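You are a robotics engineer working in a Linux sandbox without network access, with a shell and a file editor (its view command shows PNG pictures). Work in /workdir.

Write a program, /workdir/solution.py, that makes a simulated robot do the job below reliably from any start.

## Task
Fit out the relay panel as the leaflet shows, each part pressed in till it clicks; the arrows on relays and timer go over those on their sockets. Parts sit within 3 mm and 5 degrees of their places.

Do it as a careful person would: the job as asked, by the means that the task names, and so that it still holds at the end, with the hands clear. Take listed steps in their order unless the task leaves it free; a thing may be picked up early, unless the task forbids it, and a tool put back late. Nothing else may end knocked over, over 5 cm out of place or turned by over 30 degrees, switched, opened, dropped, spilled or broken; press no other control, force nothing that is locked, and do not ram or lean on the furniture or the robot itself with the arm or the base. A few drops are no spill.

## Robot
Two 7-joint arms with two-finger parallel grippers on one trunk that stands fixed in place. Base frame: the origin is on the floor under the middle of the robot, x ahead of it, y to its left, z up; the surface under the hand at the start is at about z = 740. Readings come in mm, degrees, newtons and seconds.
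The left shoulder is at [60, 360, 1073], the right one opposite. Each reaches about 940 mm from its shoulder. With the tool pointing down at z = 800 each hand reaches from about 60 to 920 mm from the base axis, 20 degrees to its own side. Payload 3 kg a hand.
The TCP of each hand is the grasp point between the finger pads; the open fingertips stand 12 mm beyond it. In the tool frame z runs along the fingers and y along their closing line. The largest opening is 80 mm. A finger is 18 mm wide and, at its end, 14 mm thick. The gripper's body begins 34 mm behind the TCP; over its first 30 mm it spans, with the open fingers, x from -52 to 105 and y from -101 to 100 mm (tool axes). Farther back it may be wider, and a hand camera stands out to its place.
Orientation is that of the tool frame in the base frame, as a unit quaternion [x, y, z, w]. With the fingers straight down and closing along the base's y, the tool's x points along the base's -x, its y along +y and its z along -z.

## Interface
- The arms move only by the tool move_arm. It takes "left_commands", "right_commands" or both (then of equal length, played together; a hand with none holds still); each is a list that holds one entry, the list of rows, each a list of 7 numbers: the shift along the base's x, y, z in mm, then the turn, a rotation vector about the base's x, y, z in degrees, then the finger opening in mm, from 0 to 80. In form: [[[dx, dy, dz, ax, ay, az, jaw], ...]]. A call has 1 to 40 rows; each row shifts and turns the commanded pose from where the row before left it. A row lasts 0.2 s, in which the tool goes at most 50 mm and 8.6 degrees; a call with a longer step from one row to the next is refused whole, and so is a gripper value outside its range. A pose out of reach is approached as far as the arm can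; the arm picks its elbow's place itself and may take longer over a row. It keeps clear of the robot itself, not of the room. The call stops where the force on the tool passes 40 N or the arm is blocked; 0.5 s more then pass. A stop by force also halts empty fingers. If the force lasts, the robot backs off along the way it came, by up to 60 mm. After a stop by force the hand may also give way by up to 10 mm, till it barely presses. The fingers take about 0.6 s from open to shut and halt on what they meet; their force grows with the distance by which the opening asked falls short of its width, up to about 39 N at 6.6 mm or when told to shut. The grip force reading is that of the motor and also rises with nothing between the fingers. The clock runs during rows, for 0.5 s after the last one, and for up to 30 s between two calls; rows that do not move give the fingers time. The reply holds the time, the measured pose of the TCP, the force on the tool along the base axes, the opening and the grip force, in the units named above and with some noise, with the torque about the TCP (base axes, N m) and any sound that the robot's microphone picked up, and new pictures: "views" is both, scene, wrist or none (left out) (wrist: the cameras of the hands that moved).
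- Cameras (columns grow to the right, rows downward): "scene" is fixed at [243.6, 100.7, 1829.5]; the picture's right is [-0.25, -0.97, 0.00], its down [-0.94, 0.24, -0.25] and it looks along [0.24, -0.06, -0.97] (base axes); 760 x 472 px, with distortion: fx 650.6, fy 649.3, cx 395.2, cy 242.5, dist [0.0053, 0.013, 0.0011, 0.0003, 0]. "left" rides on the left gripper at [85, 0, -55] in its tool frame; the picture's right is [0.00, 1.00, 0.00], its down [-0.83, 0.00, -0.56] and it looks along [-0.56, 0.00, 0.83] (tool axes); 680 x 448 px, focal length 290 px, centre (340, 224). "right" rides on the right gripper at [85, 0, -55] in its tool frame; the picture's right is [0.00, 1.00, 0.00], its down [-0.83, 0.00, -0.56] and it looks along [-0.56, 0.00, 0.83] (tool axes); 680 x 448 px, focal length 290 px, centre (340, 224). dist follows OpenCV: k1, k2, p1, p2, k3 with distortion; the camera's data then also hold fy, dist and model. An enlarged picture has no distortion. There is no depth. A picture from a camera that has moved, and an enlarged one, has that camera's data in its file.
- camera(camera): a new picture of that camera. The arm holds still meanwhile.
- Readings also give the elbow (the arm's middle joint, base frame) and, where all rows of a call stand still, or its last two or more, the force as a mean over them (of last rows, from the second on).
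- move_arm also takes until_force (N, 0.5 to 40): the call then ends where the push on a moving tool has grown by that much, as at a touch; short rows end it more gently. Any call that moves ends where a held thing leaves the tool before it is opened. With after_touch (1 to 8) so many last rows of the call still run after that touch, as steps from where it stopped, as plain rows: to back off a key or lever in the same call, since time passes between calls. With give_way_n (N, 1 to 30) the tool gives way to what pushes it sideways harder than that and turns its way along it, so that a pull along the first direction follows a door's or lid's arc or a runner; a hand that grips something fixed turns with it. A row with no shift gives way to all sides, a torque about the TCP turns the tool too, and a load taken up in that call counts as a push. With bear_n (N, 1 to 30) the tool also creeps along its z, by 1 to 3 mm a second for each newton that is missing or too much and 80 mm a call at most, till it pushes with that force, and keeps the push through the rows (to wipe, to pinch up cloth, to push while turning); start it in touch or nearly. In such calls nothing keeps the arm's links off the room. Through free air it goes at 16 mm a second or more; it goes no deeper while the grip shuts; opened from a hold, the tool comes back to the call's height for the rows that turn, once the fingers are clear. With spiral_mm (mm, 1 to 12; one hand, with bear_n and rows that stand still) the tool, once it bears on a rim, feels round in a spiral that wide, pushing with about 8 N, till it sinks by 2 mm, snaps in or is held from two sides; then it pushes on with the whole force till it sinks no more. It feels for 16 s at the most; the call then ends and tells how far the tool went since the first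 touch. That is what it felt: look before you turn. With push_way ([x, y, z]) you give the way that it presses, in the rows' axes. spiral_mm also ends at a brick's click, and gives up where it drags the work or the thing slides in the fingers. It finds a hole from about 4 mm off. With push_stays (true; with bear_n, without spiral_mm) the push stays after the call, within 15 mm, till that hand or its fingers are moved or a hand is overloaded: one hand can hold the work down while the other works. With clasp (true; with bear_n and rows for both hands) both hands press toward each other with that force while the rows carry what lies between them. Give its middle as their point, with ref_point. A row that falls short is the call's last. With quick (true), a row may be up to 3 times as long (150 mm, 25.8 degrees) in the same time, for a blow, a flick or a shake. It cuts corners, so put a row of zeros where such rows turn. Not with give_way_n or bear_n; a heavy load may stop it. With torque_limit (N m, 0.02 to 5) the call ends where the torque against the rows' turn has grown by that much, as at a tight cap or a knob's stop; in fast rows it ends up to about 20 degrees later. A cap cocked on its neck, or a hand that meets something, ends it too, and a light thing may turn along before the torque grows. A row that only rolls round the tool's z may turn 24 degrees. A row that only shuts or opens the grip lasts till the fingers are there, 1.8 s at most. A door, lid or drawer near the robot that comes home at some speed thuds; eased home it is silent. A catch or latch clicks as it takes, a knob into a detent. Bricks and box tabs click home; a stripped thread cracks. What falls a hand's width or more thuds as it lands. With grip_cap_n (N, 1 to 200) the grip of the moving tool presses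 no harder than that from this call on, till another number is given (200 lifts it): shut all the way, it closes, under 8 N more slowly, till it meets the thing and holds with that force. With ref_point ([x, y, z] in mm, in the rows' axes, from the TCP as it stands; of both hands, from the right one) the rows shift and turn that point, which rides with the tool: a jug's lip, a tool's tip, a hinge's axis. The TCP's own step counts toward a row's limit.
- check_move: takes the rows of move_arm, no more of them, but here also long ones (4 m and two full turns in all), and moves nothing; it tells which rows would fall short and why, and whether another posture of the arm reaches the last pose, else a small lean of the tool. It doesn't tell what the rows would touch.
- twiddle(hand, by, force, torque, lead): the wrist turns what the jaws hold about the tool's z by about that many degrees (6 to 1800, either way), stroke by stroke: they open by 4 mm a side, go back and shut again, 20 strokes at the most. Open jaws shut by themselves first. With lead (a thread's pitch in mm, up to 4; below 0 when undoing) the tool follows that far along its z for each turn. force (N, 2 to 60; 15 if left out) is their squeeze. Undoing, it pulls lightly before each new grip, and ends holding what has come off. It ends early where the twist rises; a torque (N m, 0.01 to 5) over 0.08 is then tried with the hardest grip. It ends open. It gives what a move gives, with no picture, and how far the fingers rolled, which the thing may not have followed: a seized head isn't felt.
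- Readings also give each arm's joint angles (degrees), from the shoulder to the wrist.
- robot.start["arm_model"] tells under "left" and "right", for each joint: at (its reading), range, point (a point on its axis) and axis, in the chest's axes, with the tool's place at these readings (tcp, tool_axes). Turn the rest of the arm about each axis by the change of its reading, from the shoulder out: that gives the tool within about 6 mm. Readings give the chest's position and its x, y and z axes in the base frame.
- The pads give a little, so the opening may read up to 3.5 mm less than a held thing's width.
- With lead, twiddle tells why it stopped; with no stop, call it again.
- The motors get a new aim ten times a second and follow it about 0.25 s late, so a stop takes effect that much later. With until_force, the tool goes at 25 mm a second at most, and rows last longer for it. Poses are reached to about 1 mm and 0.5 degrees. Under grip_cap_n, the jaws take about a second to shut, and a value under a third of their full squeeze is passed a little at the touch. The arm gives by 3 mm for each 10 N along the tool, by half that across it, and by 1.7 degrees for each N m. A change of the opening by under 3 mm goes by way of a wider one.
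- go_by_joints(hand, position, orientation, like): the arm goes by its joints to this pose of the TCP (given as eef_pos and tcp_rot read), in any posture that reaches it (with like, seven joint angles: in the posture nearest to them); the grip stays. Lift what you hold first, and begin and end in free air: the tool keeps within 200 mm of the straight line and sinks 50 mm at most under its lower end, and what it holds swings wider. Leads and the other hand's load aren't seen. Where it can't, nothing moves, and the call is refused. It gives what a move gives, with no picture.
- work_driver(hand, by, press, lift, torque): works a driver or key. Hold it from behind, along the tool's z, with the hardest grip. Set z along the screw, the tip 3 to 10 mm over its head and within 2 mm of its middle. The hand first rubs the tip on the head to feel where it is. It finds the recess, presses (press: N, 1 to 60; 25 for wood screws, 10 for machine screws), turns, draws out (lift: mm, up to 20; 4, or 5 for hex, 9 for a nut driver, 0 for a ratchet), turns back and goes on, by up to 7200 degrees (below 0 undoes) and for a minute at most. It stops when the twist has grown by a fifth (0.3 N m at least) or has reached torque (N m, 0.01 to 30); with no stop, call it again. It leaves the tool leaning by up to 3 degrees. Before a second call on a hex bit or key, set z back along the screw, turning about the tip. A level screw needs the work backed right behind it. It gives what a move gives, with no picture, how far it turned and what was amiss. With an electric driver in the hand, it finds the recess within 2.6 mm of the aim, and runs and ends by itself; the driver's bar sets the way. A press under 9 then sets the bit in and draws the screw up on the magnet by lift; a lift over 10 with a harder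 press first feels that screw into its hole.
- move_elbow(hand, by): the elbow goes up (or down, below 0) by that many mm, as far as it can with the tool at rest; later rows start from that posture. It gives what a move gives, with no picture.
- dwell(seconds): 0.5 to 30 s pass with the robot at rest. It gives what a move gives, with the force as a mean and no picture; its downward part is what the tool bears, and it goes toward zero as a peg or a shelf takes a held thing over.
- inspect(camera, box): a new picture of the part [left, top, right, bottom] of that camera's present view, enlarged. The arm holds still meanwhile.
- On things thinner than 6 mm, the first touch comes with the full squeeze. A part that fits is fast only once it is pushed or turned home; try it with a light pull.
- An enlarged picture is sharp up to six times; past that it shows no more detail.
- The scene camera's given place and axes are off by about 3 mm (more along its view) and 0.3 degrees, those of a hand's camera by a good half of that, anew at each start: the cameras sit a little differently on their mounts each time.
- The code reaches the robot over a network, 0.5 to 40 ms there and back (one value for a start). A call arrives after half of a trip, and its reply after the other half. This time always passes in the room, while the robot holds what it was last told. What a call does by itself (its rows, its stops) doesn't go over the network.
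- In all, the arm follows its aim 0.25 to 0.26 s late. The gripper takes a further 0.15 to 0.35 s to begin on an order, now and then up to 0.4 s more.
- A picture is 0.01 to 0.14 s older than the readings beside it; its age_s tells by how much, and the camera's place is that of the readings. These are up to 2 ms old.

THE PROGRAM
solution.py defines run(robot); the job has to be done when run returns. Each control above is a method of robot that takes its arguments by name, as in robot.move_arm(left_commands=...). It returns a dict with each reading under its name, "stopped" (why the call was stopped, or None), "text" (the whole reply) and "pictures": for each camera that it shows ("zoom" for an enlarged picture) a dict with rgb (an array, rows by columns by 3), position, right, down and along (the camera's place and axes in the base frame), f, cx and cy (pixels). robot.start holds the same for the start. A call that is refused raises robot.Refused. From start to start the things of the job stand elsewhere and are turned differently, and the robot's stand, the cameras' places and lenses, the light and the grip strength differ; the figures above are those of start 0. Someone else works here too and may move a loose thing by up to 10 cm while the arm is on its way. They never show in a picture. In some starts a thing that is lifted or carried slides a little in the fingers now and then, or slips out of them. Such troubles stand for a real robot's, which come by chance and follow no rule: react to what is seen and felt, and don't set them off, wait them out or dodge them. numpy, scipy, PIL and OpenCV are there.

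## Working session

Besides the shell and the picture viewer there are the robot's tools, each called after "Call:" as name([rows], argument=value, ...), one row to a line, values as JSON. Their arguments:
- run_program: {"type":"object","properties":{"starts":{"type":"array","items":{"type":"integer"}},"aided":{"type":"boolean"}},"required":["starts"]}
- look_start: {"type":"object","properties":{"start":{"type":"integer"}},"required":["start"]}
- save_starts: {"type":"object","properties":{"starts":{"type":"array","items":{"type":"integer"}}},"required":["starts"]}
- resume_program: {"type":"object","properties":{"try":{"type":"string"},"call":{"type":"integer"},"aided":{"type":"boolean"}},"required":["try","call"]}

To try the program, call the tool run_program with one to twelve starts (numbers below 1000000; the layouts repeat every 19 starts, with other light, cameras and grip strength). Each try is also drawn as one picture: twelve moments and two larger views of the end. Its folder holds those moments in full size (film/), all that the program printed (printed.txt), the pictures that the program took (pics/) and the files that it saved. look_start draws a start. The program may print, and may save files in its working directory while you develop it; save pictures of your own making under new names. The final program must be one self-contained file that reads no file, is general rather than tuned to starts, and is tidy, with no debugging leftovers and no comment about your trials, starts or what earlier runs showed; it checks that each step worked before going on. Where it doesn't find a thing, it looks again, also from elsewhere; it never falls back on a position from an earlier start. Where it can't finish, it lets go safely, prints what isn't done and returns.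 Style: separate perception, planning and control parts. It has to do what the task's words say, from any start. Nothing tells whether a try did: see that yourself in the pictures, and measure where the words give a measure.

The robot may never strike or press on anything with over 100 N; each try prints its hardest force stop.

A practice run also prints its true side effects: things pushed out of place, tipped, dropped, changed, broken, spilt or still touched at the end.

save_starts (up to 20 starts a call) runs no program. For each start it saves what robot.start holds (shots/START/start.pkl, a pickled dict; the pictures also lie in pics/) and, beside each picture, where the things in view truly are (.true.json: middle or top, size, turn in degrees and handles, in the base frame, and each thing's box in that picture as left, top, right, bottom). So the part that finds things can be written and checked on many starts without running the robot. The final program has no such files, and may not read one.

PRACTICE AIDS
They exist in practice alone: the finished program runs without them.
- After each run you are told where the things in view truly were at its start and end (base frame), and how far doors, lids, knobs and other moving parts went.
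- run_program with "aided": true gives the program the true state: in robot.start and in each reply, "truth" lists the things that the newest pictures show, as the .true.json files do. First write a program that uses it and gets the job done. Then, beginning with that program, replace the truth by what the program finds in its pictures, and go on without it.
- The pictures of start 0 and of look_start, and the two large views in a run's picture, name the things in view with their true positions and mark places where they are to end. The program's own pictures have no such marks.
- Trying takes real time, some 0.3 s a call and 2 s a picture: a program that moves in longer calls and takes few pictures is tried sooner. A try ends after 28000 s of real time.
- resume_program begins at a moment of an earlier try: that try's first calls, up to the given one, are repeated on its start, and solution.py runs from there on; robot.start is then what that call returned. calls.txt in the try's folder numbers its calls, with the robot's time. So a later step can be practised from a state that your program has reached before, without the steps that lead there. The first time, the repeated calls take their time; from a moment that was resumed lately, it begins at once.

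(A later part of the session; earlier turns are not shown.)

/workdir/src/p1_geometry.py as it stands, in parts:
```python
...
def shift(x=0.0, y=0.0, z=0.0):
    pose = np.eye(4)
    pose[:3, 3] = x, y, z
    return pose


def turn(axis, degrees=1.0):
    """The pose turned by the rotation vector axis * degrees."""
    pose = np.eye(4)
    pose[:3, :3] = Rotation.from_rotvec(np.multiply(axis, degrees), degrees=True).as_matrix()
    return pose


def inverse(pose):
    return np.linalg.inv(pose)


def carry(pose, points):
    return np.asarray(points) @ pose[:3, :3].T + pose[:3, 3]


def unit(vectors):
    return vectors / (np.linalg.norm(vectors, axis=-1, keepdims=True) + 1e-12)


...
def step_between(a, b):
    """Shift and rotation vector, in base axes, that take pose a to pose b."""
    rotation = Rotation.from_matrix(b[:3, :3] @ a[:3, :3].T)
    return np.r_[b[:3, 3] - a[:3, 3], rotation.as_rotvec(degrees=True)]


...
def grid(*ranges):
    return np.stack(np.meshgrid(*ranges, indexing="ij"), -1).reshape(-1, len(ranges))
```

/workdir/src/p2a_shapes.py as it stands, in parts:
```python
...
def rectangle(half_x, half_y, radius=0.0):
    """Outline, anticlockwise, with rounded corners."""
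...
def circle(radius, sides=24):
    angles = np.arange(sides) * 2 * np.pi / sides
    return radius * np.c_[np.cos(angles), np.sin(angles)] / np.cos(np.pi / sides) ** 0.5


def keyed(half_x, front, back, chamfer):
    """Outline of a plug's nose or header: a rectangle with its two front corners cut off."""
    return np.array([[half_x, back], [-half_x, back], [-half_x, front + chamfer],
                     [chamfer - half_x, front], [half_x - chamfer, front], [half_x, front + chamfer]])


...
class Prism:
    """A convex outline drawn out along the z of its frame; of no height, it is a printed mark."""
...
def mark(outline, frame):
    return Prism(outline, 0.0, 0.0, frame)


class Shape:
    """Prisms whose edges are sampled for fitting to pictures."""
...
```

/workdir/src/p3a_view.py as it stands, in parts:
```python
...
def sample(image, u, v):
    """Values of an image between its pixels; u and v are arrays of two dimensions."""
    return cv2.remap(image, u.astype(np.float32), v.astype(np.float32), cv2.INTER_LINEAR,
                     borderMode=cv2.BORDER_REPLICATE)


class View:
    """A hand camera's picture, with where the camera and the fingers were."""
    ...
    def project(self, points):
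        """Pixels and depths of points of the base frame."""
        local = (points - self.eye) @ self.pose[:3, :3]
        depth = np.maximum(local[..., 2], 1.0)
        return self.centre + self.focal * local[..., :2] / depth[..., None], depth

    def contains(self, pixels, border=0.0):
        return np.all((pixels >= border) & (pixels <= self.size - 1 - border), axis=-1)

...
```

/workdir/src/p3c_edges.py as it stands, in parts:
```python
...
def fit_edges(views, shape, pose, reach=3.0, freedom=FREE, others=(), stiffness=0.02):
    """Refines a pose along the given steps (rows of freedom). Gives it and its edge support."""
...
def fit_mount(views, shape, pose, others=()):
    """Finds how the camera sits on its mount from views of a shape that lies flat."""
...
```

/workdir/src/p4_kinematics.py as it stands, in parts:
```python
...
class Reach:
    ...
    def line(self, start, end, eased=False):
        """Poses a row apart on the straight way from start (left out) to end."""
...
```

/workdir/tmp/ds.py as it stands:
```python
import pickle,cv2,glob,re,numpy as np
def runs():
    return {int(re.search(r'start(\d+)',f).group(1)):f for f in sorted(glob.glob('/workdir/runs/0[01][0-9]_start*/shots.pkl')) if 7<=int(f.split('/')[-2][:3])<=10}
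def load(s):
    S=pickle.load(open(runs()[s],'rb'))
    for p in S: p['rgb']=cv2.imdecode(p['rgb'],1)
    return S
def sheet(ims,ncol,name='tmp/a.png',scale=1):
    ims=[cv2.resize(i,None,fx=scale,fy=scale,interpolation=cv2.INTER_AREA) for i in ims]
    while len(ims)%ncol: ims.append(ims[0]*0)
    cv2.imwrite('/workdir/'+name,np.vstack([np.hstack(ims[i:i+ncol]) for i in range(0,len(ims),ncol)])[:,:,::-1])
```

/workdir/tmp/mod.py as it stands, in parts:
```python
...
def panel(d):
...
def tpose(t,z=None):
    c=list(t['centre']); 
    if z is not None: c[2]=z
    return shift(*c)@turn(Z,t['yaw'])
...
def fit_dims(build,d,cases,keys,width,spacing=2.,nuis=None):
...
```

Call:
run_program(starts=[10,11,12,13,15,16,17,18], aided=true)

```text
start 10: the program ran to its end; ended at 136 s after 98 calls; force stops 0; side effects: none; picture: runs/009_start10/film.png
truly, at the start (base frame, mm): relay panel middle [634.0, -15.0, 759.0], turned -89.0 degrees; cartridge fuse middle [765.0, 88.0, 747.0], turned 125.0 degrees; cartridge fuse middle [460.0, 74.0, 747.0], turned 54.0 degrees; cartridge fuse middle [582.0, 190.0, 757.0], turned 103.0 degrees; fuse cover middle [764.0, 233.0, 772.0], turned -23.0 degrees; amber relay middle [641.0, -388.0, 781.0], turned 66.0 degrees; amber relay middle [779.0, -221.0, 771.0], turned 84.0 degrees; amber relay middle [526.0, -348.0, 781.0], turned 122.0 degrees; blue timer middle [751.0, -304.0, 774.0], turned -26.0 degrees; green terminal plug middle [502.0, -68.0, 754.0], turned -50.0 degrees; orange terminal plug middle [479.0, -324.0, 755.0], turned 96.0 degrees; fuse board middle [617.0, 275.0, 750.0], turned -88.0 degrees; relay board middle [624.0, -290.0, 752.0], turned -90.0 degrees
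truly, at the end (base frame, mm): relay panel middle [634.0, -15.0, 759.0], turned -89.0 degrees; cartridge fuse middle [765.0, 88.0, 747.0], turned 125.0 degrees; cartridge fuse middle [460.0, 74.0, 747.0], turned 54.0 degrees; cartridge fuse middle [582.0, 190.0, 757.0], turned 103.0 degrees; fuse cover middle [764.0, 233.0, 772.0], turned -23.0 degrees; amber relay middle [641.0, -388.0, 781.0], turned 66.0 degrees; amber relay middle [779.0, -221.0, 771.0], turned 84.0 degrees; amber relay middle [526.0, -348.0, 781.0], turned 122.0 degrees; blue timer middle [751.0, -304.0, 774.0], turned -26.0 degrees; green terminal plug middle [502.0, -68.0, 754.0], turned -50.0 degrees; orange terminal plug middle [479.0, -324.0, 755.0], turned 96.0 degrees; relay board middle [624.0, -290.0, 752.0], turned -90.0 degrees; fuse board middle [617.0, 275.0, 750.0], turned -88.0 degrees
skip 0
skip 0
real 112 14

start 11: the program ran to its end; ended at 137 s after 100 calls; force stops 0; side effects: none; picture: runs/009_start11/film.png
truly, at the start (base frame, mm): relay panel middle [640.0, -99.0, 759.0], turned -88.0 degrees; cartridge fuse middle [486.0, 51.0, 747.0], turned -100.0 degrees; cartridge fuse middle [783.0, -74.0, 747.0], turned 159.0 degrees; cartridge fuse middle [717.0, 238.0, 757.0], turned -83.0 degrees; fuse cover middle [549.0, 225.0, 775.0], turned 67.0 degrees; amber relay middle [512.0, -156.0, 757.0], turned 136.0 degrees; amber relay middle [602.0, -510.0, 771.0], turned 138.0 degrees; amber relay middle [487.0, -259.0, 757.0], turned 61.0 degrees; blue timer middle [459.0, -328.0, 774.0], turned 141.0 degrees; green terminal plug middle [779.0, -381.0, 754.0], turned 53.0 degrees; orange terminal plug middle [461.0, -397.0, 755.0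], turned -145.0 degrees; fuse board middle [624.0, 170.0, 750.0], turned -90.0 degrees; relay board middle [623.0, -384.0, 752.0], turned -89.0 degrees
truly, at the end (base frame, mm): relay panel middle [640.0, -99.0, 759.0], turned -88.0 degrees; cartridge fuse middle [486.0, 51.0, 747.0], turned -100.0 degrees; cartridge fuse middle [783.0, -74.0, 747.0], turned 159.0 degrees; cartridge fuse middle [717.0, 238.0, 757.0], turned -83.0 degrees; fuse cover middle [549.0, 225.0, 775.0], turned 67.0 degrees; amber relay middle [512.0, -156.0, 757.0], turned 136.0 degrees; amber relay middle [602.0, -510.0, 771.0], turned 138.0 degrees; amber relay middle [487.0, -259.0, 757.0], turned 61.0 degrees; blue timer middle [459.0, -328.0, 774.0], turned 141.0 degrees; green terminal plug middle [779.0, -381.0, 754.0], turned 53.0 degrees; orange terminal plug middle [461.0, -397.0, 755.0], turned -145.0 degrees; relay board middle [623.0, -384.0, 752.0], turned -89.0 degrees
skip 0
real 116 14

start 12: the program ran to its end; ended at 138 s after 102 calls; force stops 0; side effects: none; picture: runs/009_start12/film.png
truly, at the start (base frame, mm): relay panel middle [510.0, 84.0, 759.0], turned -88.0 degrees; cartridge fuse middle [327.0, 257.0, 747.0], turned -114.0 degrees; cartridge fuse middle [331.0, 98.0, 747.0], turned 140.0 degrees; cartridge fuse middle [390.0, 181.0, 747.0], turned -47.0 degrees; fuse cover middle [494.0, 398.0, 775.0], turned -170.0 degrees; amber relay middle [642.0, -150.0, 757.0], turned -110.0 degrees; amber relay middle [311.0, 176.0, 771.0], turned 178.0 degrees; amber relay middle [404.0, -310.0, 771.0], turned 149.0 degrees; blue timer middle [477.0, -274.0, 784.0], turned -144.0 degrees; green terminal plug middle [369.0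, -59.0, 754.0], turned 153.0 degrees; orange terminal plug middle [607.0, -220.0, 755.0], turned -122.0 degrees; relay board middle [474.0, -190.0, 752.0], turned -90.0 degrees; fuse board middle [441.0, 387.0, 750.0], turned -79.0 degrees; relay panel leaflet middle [812.0, 19.0, 873.0], turned -81.0 degrees
truly, at the end (base frame, mm): relay panel middle [510.0, 84.0, 759.0], turned -88.0 degrees; cartridge fuse middle [327.0, 257.0, 747.0], turned -114.0 degrees; cartridge fuse middle [331.0, 98.0, 747.0], turned 140.0 degrees; cartridge fuse middle [390.0, 181.0, 747.0], turned -47.0 degrees; fuse cover middle [494.0, 398.0, 775.0], turned -170.0 degrees; amber relay middle [642.0, -150.0, 757.0], turned -110.0 degrees; amber relay middle [311.0, 176.0, 771.0], turned 178.0 degrees; amber relay middle [404.0, -310.0, 771.0], turned 149.0 degrees; blue timer middle [477.0, -274.0, 784.0], turned -144.0 degrees; green terminal plug middle [369.0, -59.0, 754.0], turned 153.0 degrees; orange terminal plug middle [607.0, -220.0, 755.0], turned -122.0 degrees; fuse board middle [441.0, 387.0, 750.0], turned -79.0 degrees; relay board middle [474.0, -190.0, 752.0], turned -90.0 degrees
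real 115 14

start 13: the program ran to its end; ended at 138 s after 100 calls; force stops 0; side effects: none; picture: runs/009_start13/film.png
truly, at the start (base frame, mm): relay panel middle [608.0, 26.0, 759.0], turned 11.0 degrees; cartridge fuse middle [428.0, 201.0, 747.0], turned -18.0 degrees; cartridge fuse middle [410.0, 90.0, 747.0], turned -146.0 degrees; cartridge fuse middle [537.0, 370.0, 757.0], turned -6.0 degrees; fuse cover middle [654.0, 379.0, 775.0], turned -5.0 degrees; amber relay middle [410.0, -157.0, 771.0], turned 78.0 degrees; amber relay middle [432.0, -274.0, 771.0], turned -86.0 degrees; amber relay middle [591.0, -374.0, 781.0], turned -40.0 degrees; blue timer middle [716.0, -277.0, 774.0], turned -172.0 degrees; green terminal plug middle [665.0, -170.0, 747.0], turned -172.0 degrees; orange terminal plug middle [460.0, -124.0, 755.0], turned -72.0 degrees; relay board middle [574.0, -290.0, 752.0], turned -90.0 degrees; fuse board middle [602.0, 279.0, 750.0], turned -87.0 degrees; relay panel leaflet middle [912.0, -64.0, 873.0], turned -89.0 degrees
truly, at the end (base frame, mm): relay panel middle [608.0, 26.0, 759.0], turned 11.0 degrees; cartridge fuse middle [428.0, 201.0, 747.0], turned -18.0 degrees; cartridge fuse middle [410.0, 90.0, 747.0], turned -146.0 degrees; cartridge fuse middle [537.0, 370.0, 757.0], turned -6.0 degrees; fuse cover middle [654.0, 379.0, 775.0], turned -5.0 degrees; amber relay middle [410.0, -157.0, 771.0], turned 78.0 degrees; amber relay middle [432.0, -274.0, 771.0], turned -86.0 degrees; amber relay middle [591.0, -374.0, 781.0], turned -40.0 degrees; blue timer middle [716.0, -277.0, 774.0], turned -172.0 degrees; green terminal plug middle [665.0, -170.0, 747.0], turned -172.0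 degrees; orange terminal plug middle [460.0, -124.0, 755.0], turned -72.0 degrees; relay board middle [574.0, -290.0, 752.0], turned -90.0 degrees; fuse board middle [602.0, 279.0, 750.0], turned -87.0 degrees
skip 0
real 116 14

start 15: the program ran to its end; ended at 139 s after 102 calls; force stops 0; side effects: none; picture: runs/009_start15/film.png
truly, at the start (base frame, mm): relay panel middle [551.0, -14.0, 759.0], turned -87.0 degrees; cartridge fuse middle [313.0, 126.0, 747.0], turned -102.0 degrees; cartridge fuse middle [333.0, 221.0, 747.0], turned 129.0 degrees; cartridge fuse middle [595.0, 253.0, 757.0], turned 79.0 degrees; fuse cover middle [411.0, 375.0, 771.0], turned 108.0 degrees; amber relay middle [335.0, -279.0, 771.0], turned -116.0 degrees; amber relay middle [360.0, -84.0, 771.0], turned 157.0 degrees; amber relay middle [303.0, -201.0, 771.0], turned 97.0 degrees; blue timer middle [389.0, -8.0, 774.0], turned -106.0 degrees; green terminal plug middle [532.0, -364.0, 764.0], turned 5.0 degrees; orange terminal plug middle [499.0, -421.0, 747.0], turned 55.0 degrees; fuse board middle [505.0, 270.0, 750.0], turned -88.0 degrees; relay panel leaflet middle [765.0, -28.0, 873.0], turned -94.0 degrees; relay board middle [462.0, -291.0, 752.0], turned -92.0 degrees
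truly, at the end (base frame, mm): relay panel middle [551.0, -14.0, 759.0], turned -87.0 degrees; cartridge fuse middle [313.0, 126.0, 747.0], turned -102.0 degrees; cartridge fuse middle [333.0, 221.0, 747.0], turned 129.0 degrees; cartridge fuse middle [595.0, 253.0, 757.0], turned 79.0 degrees; fuse cover middle [411.0, 375.0, 771.0], turned 108.0 degrees; amber relay middle [335.0, -279.0, 771.0], turned -116.0 degrees; amber relay middle [360.0, -84.0, 771.0], turned 157.0 degrees; amber relay middle [303.0, -201.0, 771.0], turned 97.0 degrees; blue timer middle [389.0, -8.0, 774.0], turned -106.0 degrees; green terminal plug middle [532.0, -364.0, 764.0], turned 5.0 degrees; orange terminal plug middle [499.0, -421.0, 747.0], turned 55.0 degrees; relay board middle [462.0, -291.0, 752.0], turned -92.0 degrees; fuse board middle [505.0, 270.0, 750.0], turned -88.0 degrees
real 116 14

start 16: the program ran to its end; ended at 140 s after 102 calls; force stops 0; side effects: none; picture: runs/009_start16/film.png
truly, at the start (base frame, mm): relay panel middle [517.0, -99.0, 759.0], turned -83.0 degrees; cartridge fuse middle [673.0, 112.0, 747.0], turned 114.0 degrees; cartridge fuse middle [383.0, 69.0, 747.0], turned 119.0 degrees; cartridge fuse middle [444.0, 258.0, 757.0], turned 81.0 degrees; fuse cover middle [571.0, 286.0, 773.0], turned 69.0 degrees; amber relay middle [360.0, -292.0, 771.0], turned -46.0 degrees; amber relay middle [366.0, -438.0, 771.0], turned -160.0 degrees; amber relay middle [533.0, -293.0, 781.0], turned -34.0 degrees; blue timer middle [637.0, -335.0, 784.0], turned 65.0 degrees; green terminal plug middle [510.0, -519.0, 747.0], turned 16.0 degrees; orange terminal plug middle [548.0, -465.0, 764.0], turned -54.0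 degrees; relay board middle [524.0, -390.0, 752.0], turned -90.0 degrees; fuse board middle [524.0, 170.0, 750.0], turned -90.0 degrees; relay panel leaflet middle [851.0, 11.0, 873.0], turned -89.0 degrees
truly, at the end (base frame, mm): relay panel middle [517.0, -99.0, 759.0], turned -83.0 degrees; cartridge fuse middle [673.0, 112.0, 747.0], turned 114.0 degrees; cartridge fuse middle [383.0, 69.0, 747.0], turned 119.0 degrees; cartridge fuse middle [444.0, 258.0, 757.0], turned 81.0 degrees; fuse cover middle [571.0, 286.0, 773.0], turned 69.0 degrees; amber relay middle [360.0, -292.0, 771.0], turned -46.0 degrees; amber relay middle [366.0, -438.0, 771.0], turned -160.0 degrees; amber relay middle [533.0, -293.0, 781.0], turned -34.0 degrees; blue timer middle [637.0, -335.0, 784.0], turned 65.0 degrees; green terminal plug middle [510.0, -519.0, 747.0], turned 16.0 degrees; orange terminal plug middle [548.0, -465.0, 764.0], turned -54.0 degrees; relay board middle [524.0, -390.0, 752.0], turned -90.0 degrees; fuse board middle [524.0, 170.0, 750.0], turned -90.0 degrees
real 118 14

start 17: the program ran to its end; ended at 136 s after 102 calls; force stops 0; side effects: none; picture: runs/009_start17/film.png
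truly, at the start (base frame, mm): relay panel middle [548.0, 36.0, 759.0], turned 161.0 degrees; cartridge fuse middle [372.0, 252.0, 747.0], turned 80.0 degrees; cartridge fuse middle [609.0, 240.0, 757.0], turned -133.0 degrees; cartridge fuse middle [484.0, 389.0, 753.0], turned 81.0 degrees; fuse cover middle [564.0, 362.0, 775.0], turned -24.0 degrees; amber relay middle [542.0, -176.0, 771.0], turned -110.0 degrees; amber relay middle [431.0, -143.0, 771.0], turned 99.0 degrees; amber relay middle [384.0, -352.0, 771.0], turned 7.0 degrees; blue timer middle [595.0, -347.0, 784.0], turned 102.0 degrees; green terminal plug middle [659.0, -122.0, 754.0], turned 77.0 degrees; orange terminal plug middle [524.0, -121.0, 755.0], turned 21.0 degrees; fuse board middle [524.0, 270.0, 750.0], turned -90.0 degrees; relay board middle [533.0, -297.0, 752.0], turned -93.0 degrees
truly, at the end (base frame, mm): relay panel middle [548.0, 36.0, 759.0], turned 161.0 degrees; cartridge fuse middle [372.0, 252.0, 747.0], turned 80.0 degrees; cartridge fuse middle [609.0, 240.0, 757.0], turned -133.0 degrees; cartridge fuse middle [484.0, 389.0, 753.0], turned 81.0 degrees; fuse cover middle [564.0, 362.0, 775.0], turned -24.0 degrees; amber relay middle [542.0, -176.0, 771.0], turned -110.0 degrees; amber relay middle [431.0, -143.0, 771.0], turned 99.0 degrees; amber relay middle [384.0, -352.0, 771.0], turned 7.0 degrees; blue timer middle [595.0, -347.0, 784.0], turned 102.0 degrees; green terminal plug middle [659.0, -122.0, 754.0], turned 77.0 degrees; orange terminal plug middle [524.0, -121.0, 755.0], turned 21.0 degrees; relay board middle [533.0, -297.0, 752.0], turned -93.0 degrees; fuse board middle [524.0, 270.0, 750.0], turned -90.0 degrees
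real 113 14

start 18: the program ran to its end; ended at 135 s after 100 calls; force stops 0; side effects: none; picture: runs/009_start18/film.png
truly, at the start (base frame, mm): relay panel middle [639.0, -125.0, 759.0], turned -88.0 degrees; cartridge fuse middle [616.0, 143.0, 757.0], turned 31.0 degrees; cartridge fuse middle [513.0, -29.0, 747.0], turned -78.0 degrees; cartridge fuse middle [775.0, 93.0, 747.0], turned -56.0 degrees; fuse cover middle [568.0, 267.0, 775.0], turned -120.0 degrees; amber relay middle [767.0, -81.0, 771.0], turned 54.0 degrees; amber relay middle [623.0, -408.0, 777.0], turned 90.0 degrees; amber relay middle [489.0, -111.0, 771.0], turned 82.0 degrees; blue timer middle [477.0, -293.0, 774.0], turned 165.0 degrees; green terminal plug middle [757.0, -422.0, 754.0], turned 116.0 degrees; orange terminal plug middle [472.0, -482.0, 754.0], turned 122.0 degrees; fuse board middle [606.0, 191.0, 750.0], turned -90.0 degrees; relay board middle [624.0, -390.0, 752.0], turned -90.0 degrees
truly, at the end (base frame, mm): relay panel middle [639.0, -125.0, 759.0], turned -88.0 degrees; cartridge fuse middle [616.0, 143.0, 757.0], turned 31.0 degrees; cartridge fuse middle [513.0, -29.0, 747.0], turned -78.0 degrees; cartridge fuse middle [775.0, 93.0, 747.0], turned -56.0 degrees; fuse cover middle [568.0, 267.0, 775.0], turned -120.0 degrees; amber relay middle [767.0, -81.0, 771.0], turned 54.0 degrees; amber relay middle [623.0, -408.0, 777.0], turned 90.0 degrees; amber relay middle [489.0, -111.0, 771.0], turned 82.0 degrees; blue timer middle [477.0, -293.0, 774.0], turned 165.0 degrees; green terminal plug middle [757.0, -422.0, 754.0], turned 116.0 degrees; orange terminal plug middle [472.0, -482.0, 754.0], turned 122.0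 degrees; relay board middle [624.0, -390.0, 752.0], turned -90.0 degrees
skip 0
real 117 14
```

```bash
cd /workdir; python3 - <<'E'
import pickle
for s in range(19):
    d=pickle.load(open(f'shots/{s}/start.pkl','rb'))
    print(s,[(k,round(v['f']),v['cx'],v['cy'],'dist' in v) for k,v in d['pictures'].items() if k!='scene'],end=' | ')
E
cat > tmp/cal2.py <<'E'
exec(open('/workdir/tmp/mod.py').read())
d=pickle.load(open('tmp/panel.pkl','rb')); d.update(hfz=11,hz=23,hx=116)
sh=Shape(panel(d),3); out={}
for s in runs():
    S=load(s); t=[t for t in S[0]['things'] if t['name']=='relay panel'][0]
    for h in('left','right'):
        V=[View(p,80) for p in S if p['tag']=='calib' and p['hand']==h]
        out[s,h]=fit_mount(V,sh,tpose(t,740))
    a,b=out[s,'left'],out[s,'right']
    print(s,np.round(step_between(a[1],b[1])[[0,1,2,5]],2),round(a[1][2,3]-740,2),round(b[1][2,3]-740,2),round(a[2],2),round(b[2],2))
pickle.dump(out,open('tmp/cal.pkl','wb'))
print(np.round(np.mean([step_between(np.eye(4),v[0]) for v in out.values()],0),2),np.round(np.std([step_between(np.eye(4),v[0]) for v in out.values()],0),2))
E
python3 tmp/cal2.py
```

```text
0 [('right', 290, 340.0, 224.0, False), ('left', 290, 340.0, 224.0, False)] | 1 [('right', 290, 340.0, 224.0, False), ('left', 290, 340.0, 224.0, False)] | 2 [('right', 290, 340.0, 224.0, False), ('left', 290, 340.0, 224.0, False)] | 3 [('right', 290, 340.0, 224.0, False), ('left', 290, 340.0, 224.0, False)] | 4 [('right', 290, 340.0, 224.0, False), ('left', 290, 340.0, 224.0, False)] | 5 [('right', 290, 340.0, 224.0, False), ('left', 290, 340.0, 224.0, False)] | 6 [('right', 290, 340.0, 224.0, False), ('left', 290, 340.0, 224.0, False)] | 7 [('right', 290, 340.0, 224.0, False), ('left', 290, 340.0, 224.0, False)] | 8 [('right', 290, 340.0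, 224.0, False), ('left', 290, 340.0, 224.0, False)] | 9 [('right', 290, 340.0, 224.0, False), ('left', 290, 340.0, 224.0, False)] | 10 [('right', 290, 340.0, 224.0, False), ('left', 290, 340.0, 224.0, False)] | 11 [('right', 290, 340.0, 224.0, False), ('left', 290, 340.0, 224.0, False)] | 12 [('right', 290, 340.0, 224.0, False), ('left', 290, 340.0, 224.0, False)] | 13 [('right', 290, 340.0, 224.0, False), ('left', 290, 340.0, 224.0, False)] | 14 [('right', 290, 340.0, 224.0, False), ('left', 290, 340.0, 224.0, False)] | 15 [('right', 290, 340.0, 224.0, False), ('left', 290, 340.0, 224.0, False)] | 16 [('right', 290, 340.0, 224.0, False), ('left', 290, 340.0, 224.0, False)] | 17 [('right', 290, 340.0, 224.0, False), ('left', 290, 340.0, 224.0, False)] | 18 [('right', 290, 340.0, 224.0, False), ('left', 290, 340.0, 224.0, False)] | 0 [ 0.84 -0.05  0.2   0.09] -0.36 -0.16 0.81 0.82
14 [-0.3   0.88  0.57 -0.29] -0.37 0.2 0.81 0.82
3 [ 0.92  0.43 -0.38 -0.08] 0.46 0.09 0.79 0.8
20 [-0.98  0.24  1.28 -0.17] -0.61 0.67 0.81 0.81
21 [-0.99 -0.37  0.56 -0.38] -0.62 -0.07 0.8 0.78
23 [ 0.86 -0.11  1.31  0.04] -1.28 0.02 0.81 0.83
24 [-0.47  0.89  0.33  0.1 ] -0.89 -0.56 0.82 0.81
25 [ 0.74 -0.49  1.69  0.2 ] -1.68 0.01 0.82 0.84
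26 [-0.76 -0.18 -0.42  0.03] -0.25 -0.67 0.76 0.82
27 [-0.99 -0.13  0.12  0.07] -0.76 -0.64 0.78 0.76
9 [-0.8   0.28 -0.53  0.21] -0.7 -1.23 0.8 0.82
10 [-0.74  0.02  1.04  0.02] -0.7 0.34 0.78 0.79
11 [-0.35  0.86  3.17  0.1 ] -2.96 0.21 0.75 0.83
12 [ 0.9  -0.27  1.35 -0.21] -1.3 0.04 0.81 0.8
13 [0.94 0.33 0.62 0.25] -1.03 -0.4 0.81 0.8
15 [-0.3  -1.    0.58 -0.28] -0.76 -0.17 0.77 0.79
16 [0.51 0.38 0.29 0.04] -0.79 -0.51 0.79 0.8
17 [0.88 0.15 0.69 0.18] -1.1 -0.41 0.8 0.82
18 [0.55 0.43 0.26 0.05] -0.06 0.2 0.79 0.81
[-0.04  0.15 -0.24 -0.01 -0.01  0.  ] [1.16 1.01 1.96 0.11 0.14 0.15]
```

```bash
cd /workdir; cat > tmp/tex.py <<'E'
exec(open('/workdir/tmp/mod.py').read())
cal=pickle.load(open('tmp/cal.pkl','rb'))
zs=[8,11,14,17,20,23,26,29]
G=grid(np.arange(62,-62,-.2),np.arange(20,146,.2))
acc={z:0 for z in zs}; n={z:0 for z in zs}
for s in list(runs())[:12]:
    S=load(s)
    for p in S:
        if p['tag']!='calib': continue
        m,pose,_=cal[s,p['hand']]; v=View(p,80,m)
        for z in zs:
            px,_=v.project(carry(pose,np.c_[G[:,1],G[:,0],np.full(len(G),z)])); ok=v.contains(px).reshape(620,-1,1)
            acc[z]=acc[z]+sample(v.rgb,px[:,0].reshape(620,-1),px[:,1].reshape(620,-1))*ok; n[z]=n[z]+ok
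ims=[]
for z in zs:
    im=np.clip(acc[z]/np.maximum(n[z],1)*1.4,0,255).astype(np.uint8).copy(); cv2.putText(im,str(z),(5,25),0,1,(255,0,255),2); ims.append(im)
sheet(ims,4,scale=.7)
E
python3 tmp/tex.py
```

```text
(no output)
```

View /workdir/tmp/a.png

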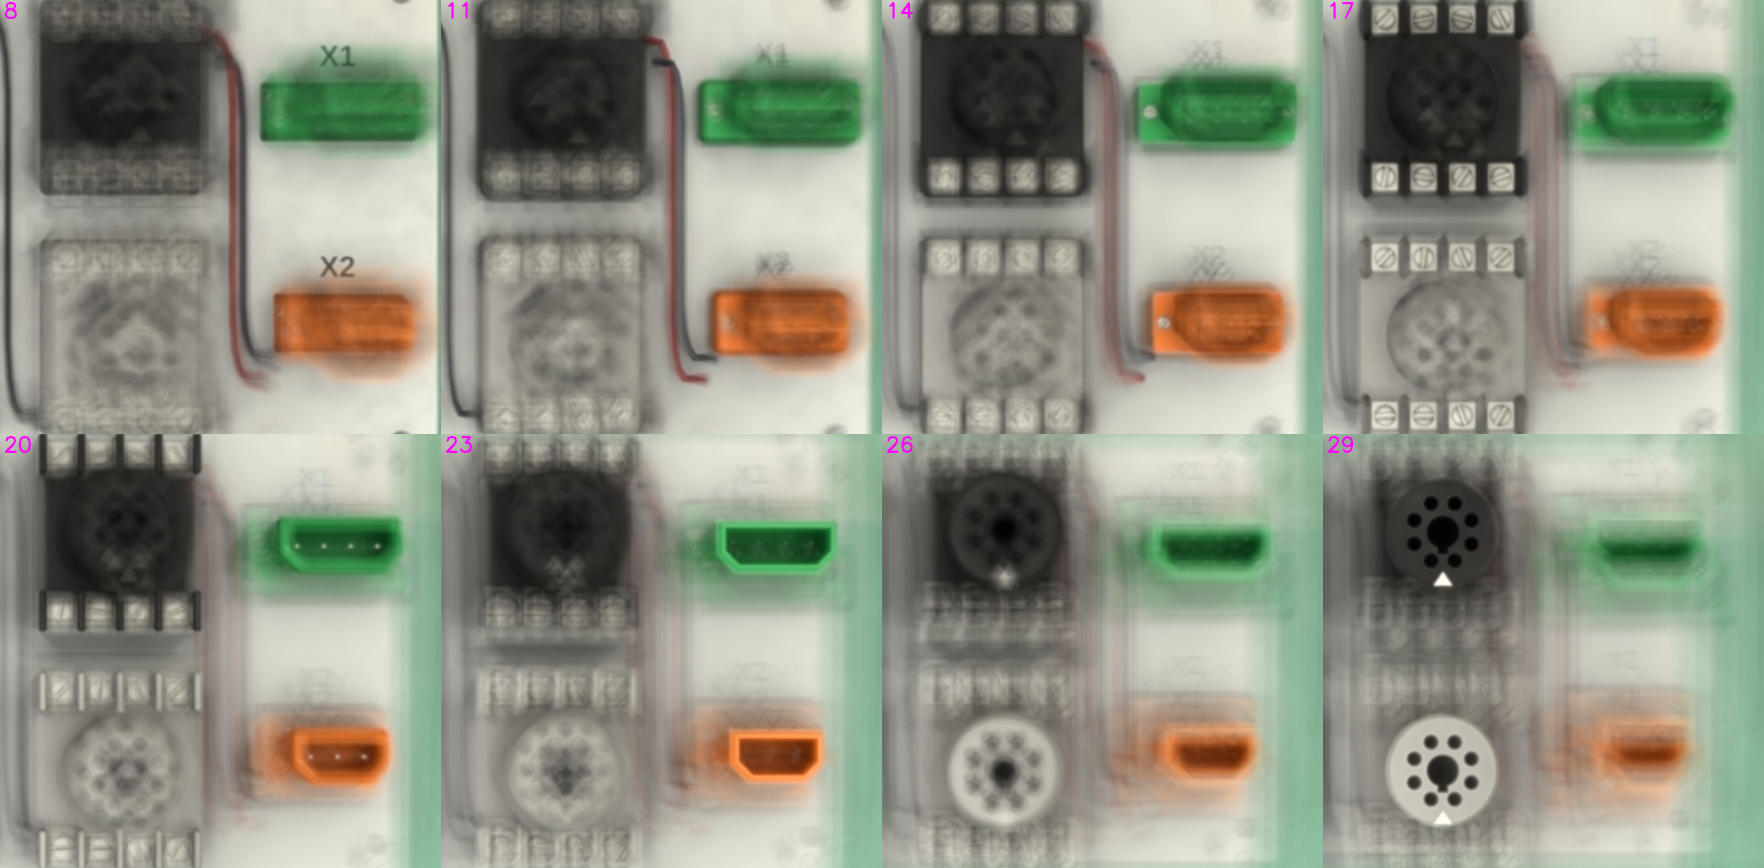

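```bash
cd /workdir; cat > tmp/pm.py <<'E'
exec(open('/workdir/tmp/mod.py').read())
cal=pickle.load(open('/workdir/tmp/cal.pkl','rb'))
ALONG_X=turn(Y,90); FRONT=turn(X,90)
def tri(w,y0,y1): return np.array([[0,y0],[w,y1],[-w,y1]])
def fuse(d):
    return [Prism(circle(d['r']),-d['l'],-d['c'],ALONG_X),Prism(circle(d['r']),d['c'],d['l'],ALONG_X),Prism(circle(d['rb']),-d['c'],-d['b'],ALONG_X),Prism(circle(d['rb']),d['b'],d['c'],ALONG_X),Prism(circle(d['rb']),-d['b'],d['b'],ALONG_X)]
def cover(d):
    return [Prism(rectangle(d['x'],d['y']),d['z0'],d['z1']),Prism(rectangle(d['hx'],d['hy'],2),d['z1'],d['z2'])]
def relay(d):
    return [Prism(rectangle(d['w'],d['w'],2),d['z1'],d['z2']),Prism(rectangle(d['wb'],d['wb'],2),d['z0'],d['z1']),mark(rectangle(d['lx'],d['ly']),shift(0,d['lo'],d['z2'])),mark(tri(d['aw'],d['a0'],d['a1']),shift(0,0,d['z2']))]
def timer(d):
    return [Prism(rectangle(d['w'],d['w'],2),d['z1'],d['z2']),Prism(rectangle(d['wb'],d['wb'],2),d['z0'],d['z1']),mark(circle(d['dr']),shift(0,d['do'],d['z2'])),Prism(circle(d['kr']),d['z2'],d['z3'],shift(0,d['do'])),mark(tri(d['aw'],d['a0'],d['a1']),shift(0,0,d['z2']))]
def plug(n):
    def f(d):
        return [Prism(rectangle(d['x'],d['y']),d['z1'],d['z2']),Prism(keyed(d['nx'],-d['ny'],d['ny'],3.5),d['z0'],d['z1'])]+[mark(rectangle(d['hx'],d['hy'],1),shift((k-(n-1)/2)*d['p'],d['ho'],d['z2'])) for k in range(n)]+[mark(circle(d['sr'],12),shift((k-(n-1)/2)*d['p'],-d['y'],d['sz'])@FRONT) for k in range(n)]
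    return f
pd=dict(y=7.5,z0=-14.5,z1=-4.5,z2=14.5,ny=5,hx=2.3,hy=3,p=7.6,ho=1.5,sr=2.3,sz=7)
M={'cartridge fuse':(fuse,dict(r=7.15,rb=6.9,l=25.5,c=15.5,b=3.2)),'fuse cover':(cover,dict(x=37,y=52,z0=-25.5,z1=7.5,z2=25.5,hx=7,hy=22)),
'amber relay':(relay,dict(w=17,wb=17,z0=-18,z1=-13,z2=31.5,lx=12,ly=7.5,lo=4,aw=3.5,a0=-15,a1=-9)),
'blue timer':(timer,dict(w=17,wb=17,z0=-20,z1=-15,z2=29.5,z3=33.5,dr=10.5,do=4,kr=5.5,aw=3.5,a0=-15,a1=-9)),
'green terminal plug':(plug(4),dict(pd,x=16,nx=14.5)),'orange terminal plug':(plug(3),dict(pd,x=12.5,nx=11))}
def cases(name,upright=True):
    for s in runs():
        S=load(s); g={}
        for p in S:
            if p['tag']=='close' and p['thing']['name']==name and (not upright or p['thing']['tilt']==0 or (name=='cartridge fuse' and p['thing']['tilt']>20)): g.setdefault(tuple(p['thing']['centre']),[]).append(p)
        for ps in g.values(): yield s,[View(p,80,cal[s,p['hand']][0]) for p in ps],ps[0]['thing']
def face(cs,frame,hx,hy,res=.15):
    xs,ys=np.arange(-hx,hx,res),np.arange(hy,-hy,-res); G=grid(ys,xs); acc=0;n=1e-6
    for views,pose,_ in cs:
        F=pose@frame
        for v in views:
            c=unit(v.eye-F[:3,3])@F[:3,2]
            if c<.25: continue
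            px,_=v.project(carry(F,np.c_[G[:,1],G[:,0],np.zeros(len(G))])); acc=acc+c*sample(v.rgb,px[:,0].reshape(len(ys),-1),px[:,1].reshape(len(ys),-1)); n+=c
    return np.clip(acc/n*1.3,0,255).astype(np.uint8)
E
cat > tmp/fitp.py <<'E'
exec(open('/workdir/tmp/pm.py').read())
ims=[]; out={}
for name,(build,d) in M.items():
    free=FREE[[0,1,2,5]]
    cs=[[v,tpose(t),free] for s,v,t in itertools.islice(cases(name),16)]; T0=[c[1] for c in cs]
    for it,w in enumerate([.8,.6,.5,.4,.3]):
        sh=Shape(build(d),1.5); q=[]
        for c in cs: c[1],qq=fit_edges(c[0],sh,c[1],1.5,free); q.append(qq)
        for k in range(2): d=fit_dims(build,d,cs,[k for k in d if k!='z2'],w,1.5)
    e=np.array([step_between(np.eye(4),inverse(a)@c[1])[[0,1,2,5]] for a,c in zip(T0,cs)])
    print(name,len(cs),{k:round(float(v),1) for k,v in d.items()},'\n  ',np.round(e.mean(0),2),np.round(e.std(0),2),np.round([min(q),np.mean(q)],2)); out[name]=d
    if 'fuse' in name: ims.append(face(cs,shift(0,0,d.get('z1',0)),*([36,36,.2] if 'cart' in name else [63,63,.35])))
    else:
        ims.append(face(cs,shift(0,0,d['z2']),27,27))
        if 'plug' in name: ims.append(face(cs,shift(0,-d['y'],0)@FRONT,27,27))
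        else: ims.append(face(cs,shift(0,-17,0)@FRONT,36,36,.2))
pickle.dump(out,open('tmp/parts.pkl','wb'))
sheet([cv2.resize(i,(360,360)) for i in ims],5)
E
time python3 tmp/fitp.py
```

```text
cartridge fuse 16 {'r': 7.0, 'rb': 6.8, 'l': 25.3, 'c': 14.6, 'b': 3.1} 
   [ 0.09 -0.4   1.25 -0.03] [0.48 0.48 0.46 0.26] [0.91 0.95]
fuse cover 10 {'x': 36.8, 'y': 51.8, 'z0': -25.3, 'z1': 8.7, 'z2': 25.5, 'hx': 6.7, 'hy': 21.8} 
   [-0.03  0.26  0.73 -0.04] [0.53 0.33 0.8  0.26] [0.86 0.89]
amber relay 16 {'w': 16.9, 'wb': 16.8, 'z0': -18.0, 'z1': -12.8, 'z2': 31.5, 'lx': 12.2, 'ly': 7.1, 'lo': 3.9, 'aw': 4.1, 'a0': -16.3, 'a1': -11.0} 
   [ 0.26  0.08  1.5  -0.09] [0.83 0.76 0.42 0.36] [0.87 0.92]
blue timer 16 {'w': 16.8, 'wb': 16.7, 'z0': -20.5, 'z1': -15.3, 'z2': 29.5, 'z3': 33.6, 'dr': 11.5, 'do': 3.0, 'kr': 6.5, 'aw': 6.3, 'a0': -16.3, 'a1': -8.2} 
   [ 0.28 -0.08  0.76 -0.14] [0.84 0.76 0.55 0.34] [0.8  0.91]
green terminal plug 15 {'y': 7.4, 'z0': -13.5, 'z1': -5.4, 'z2': 14.5, 'ny': 4.5, 'hx': 2.5, 'hy': 3.0, 'p': 7.6, 'ho': 1.5, 'sr': 2.3, 'sz': 4.9, 'x': 16.0, 'nx': 14.2} 
   [ 0.03 -0.28  1.7  -0.05] [0.97 0.72 0.38 0.19] [0.85 0.94]
orange terminal plug 16 {'y': 7.4, 'z0': -13.7, 'z1': -5.4, 'z2': 14.5, 'ny': 4.5, 'hx': 2.5, 'hy': 3.0, 'p': 7.6, 'ho': 1.5, 'sr': 2.4, 'sz': 5.2, 'x': 12.3, 'nx': 10.4} 
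   [0.1  0.1  1.05 0.04] [0.88 0.86 0.66 0.27] [0.83 0.95]
real	1m18.603s
user	1m23.106s
sys	0m1.664s
```

View /workdir/tmp/a.png

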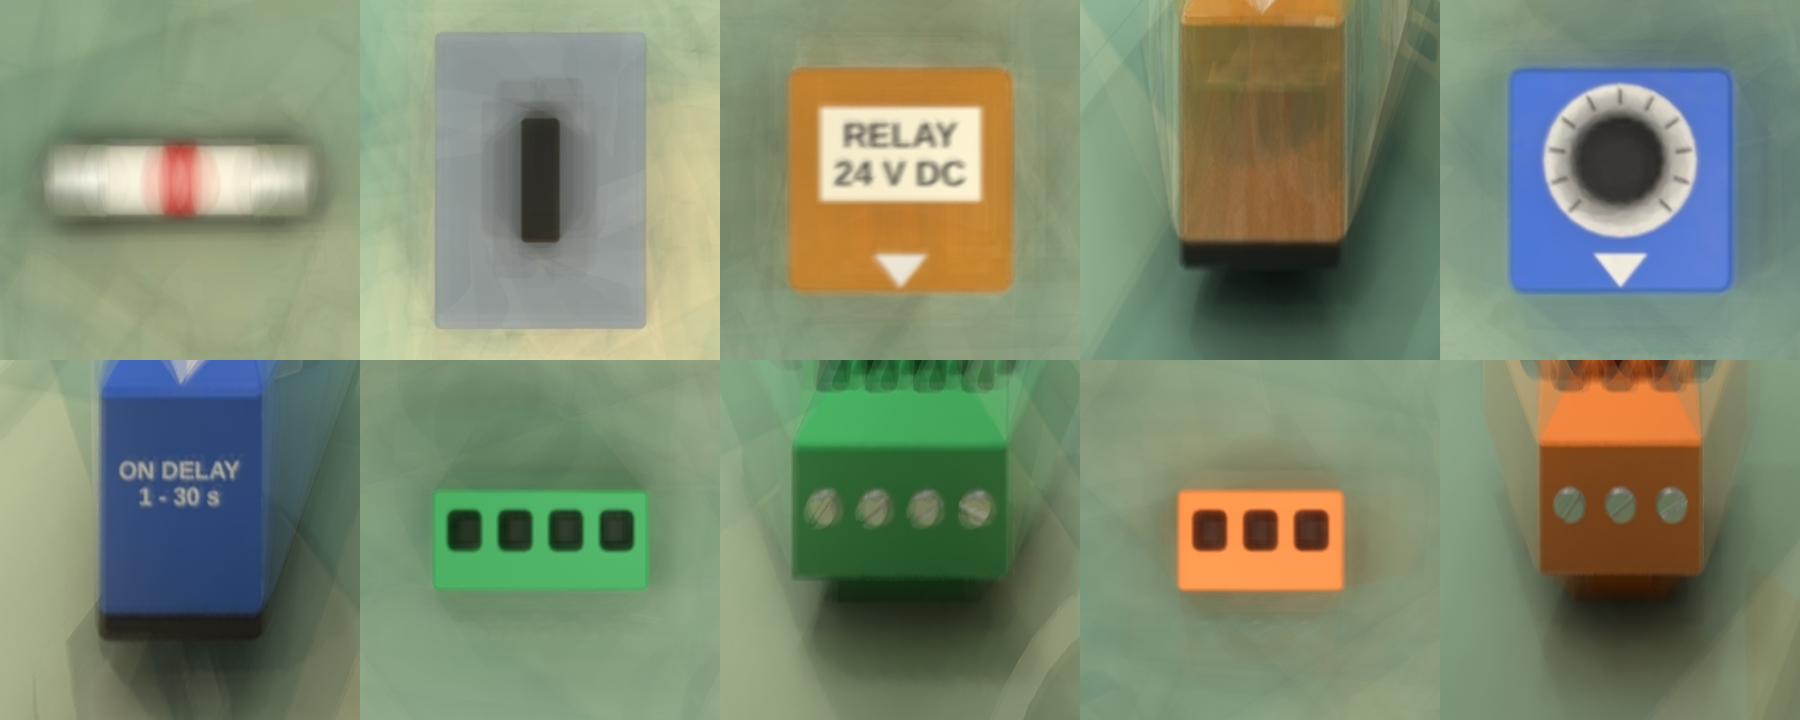

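```bash
cd /workdir; cat > tmp/tex2.py <<'E'
exec(open('/workdir/tmp/pm.py').read())
data={s:load(s) for s in list(runs())[:14]}
for s in data: data[s]=(data[s][0]['things'],[View(p,80,cal[s,p['hand']][0]) for p in data[s] if p['tag']=='survey'])
def avg(name,frame,hx,hy,res):
    xs,ys=np.arange(-hx,hx,res),np.arange(hy,-hy,-res); G=grid(ys,xs); acc=0;n=1e-6
    for things,views in data.values():
        F=tpose([t for t in things if t['name']==name][0],740)@frame
        for v in views:
            px,dep=v.project(carry(F,np.c_[G[:,1],G[:,0],np.zeros(len(G))])); w=(v.contains(px)*(300/dep)**2*(px[:,1]<300)).reshape(len(ys),-1,1)
            acc=acc+w*sample(v.rgb,px[:,0].reshape(len(ys),-1),px[:,1].reshape(len(ys),-1)); n=n+w
    return np.clip(acc/n*1.3,0,255).astype(np.uint8)
ims=[avg('fuse board',shift(z=z),125,125,.5) for z in(10,20)]+[avg('relay board',shift(z=z),125,125,.5) for z in(10,24)]
sheet(ims,4,scale=.9)
def box(v,pose,pts,edges):
    im=v.rgb.astype(np.uint8).copy(); px,_=v.project(carry(pose,pts))
    for a,b in edges: cv2.line(im,tuple(px[a].astype(int)),tuple(px[b].astype(int)),(255,0,255),1)
    return im
pts=np.array([[sx*210,y,z] for sx in(1,-1) for y,z in[(-96.5,0),(96.5,265),(96.5,0)]]); E=[(0,1),(1,2),(2,0),(3,4),(4,5),(5,3),(0,3),(1,4),(2,5)]
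ims=[]
for s in(0,24):
    things,views=data[s]; P=tpose([t for t in things if 'leaf' in t['name']][0],740)
    ims+=[box(views[k],P,pts,E) for k in(2,3,7)]
sheet(ims,3,'tmp/b.png',.8)
E
time python3 tmp/tex2.py
```

```text
real	0m28.017s
user	0m46.259s
sys	0m1.147s
```

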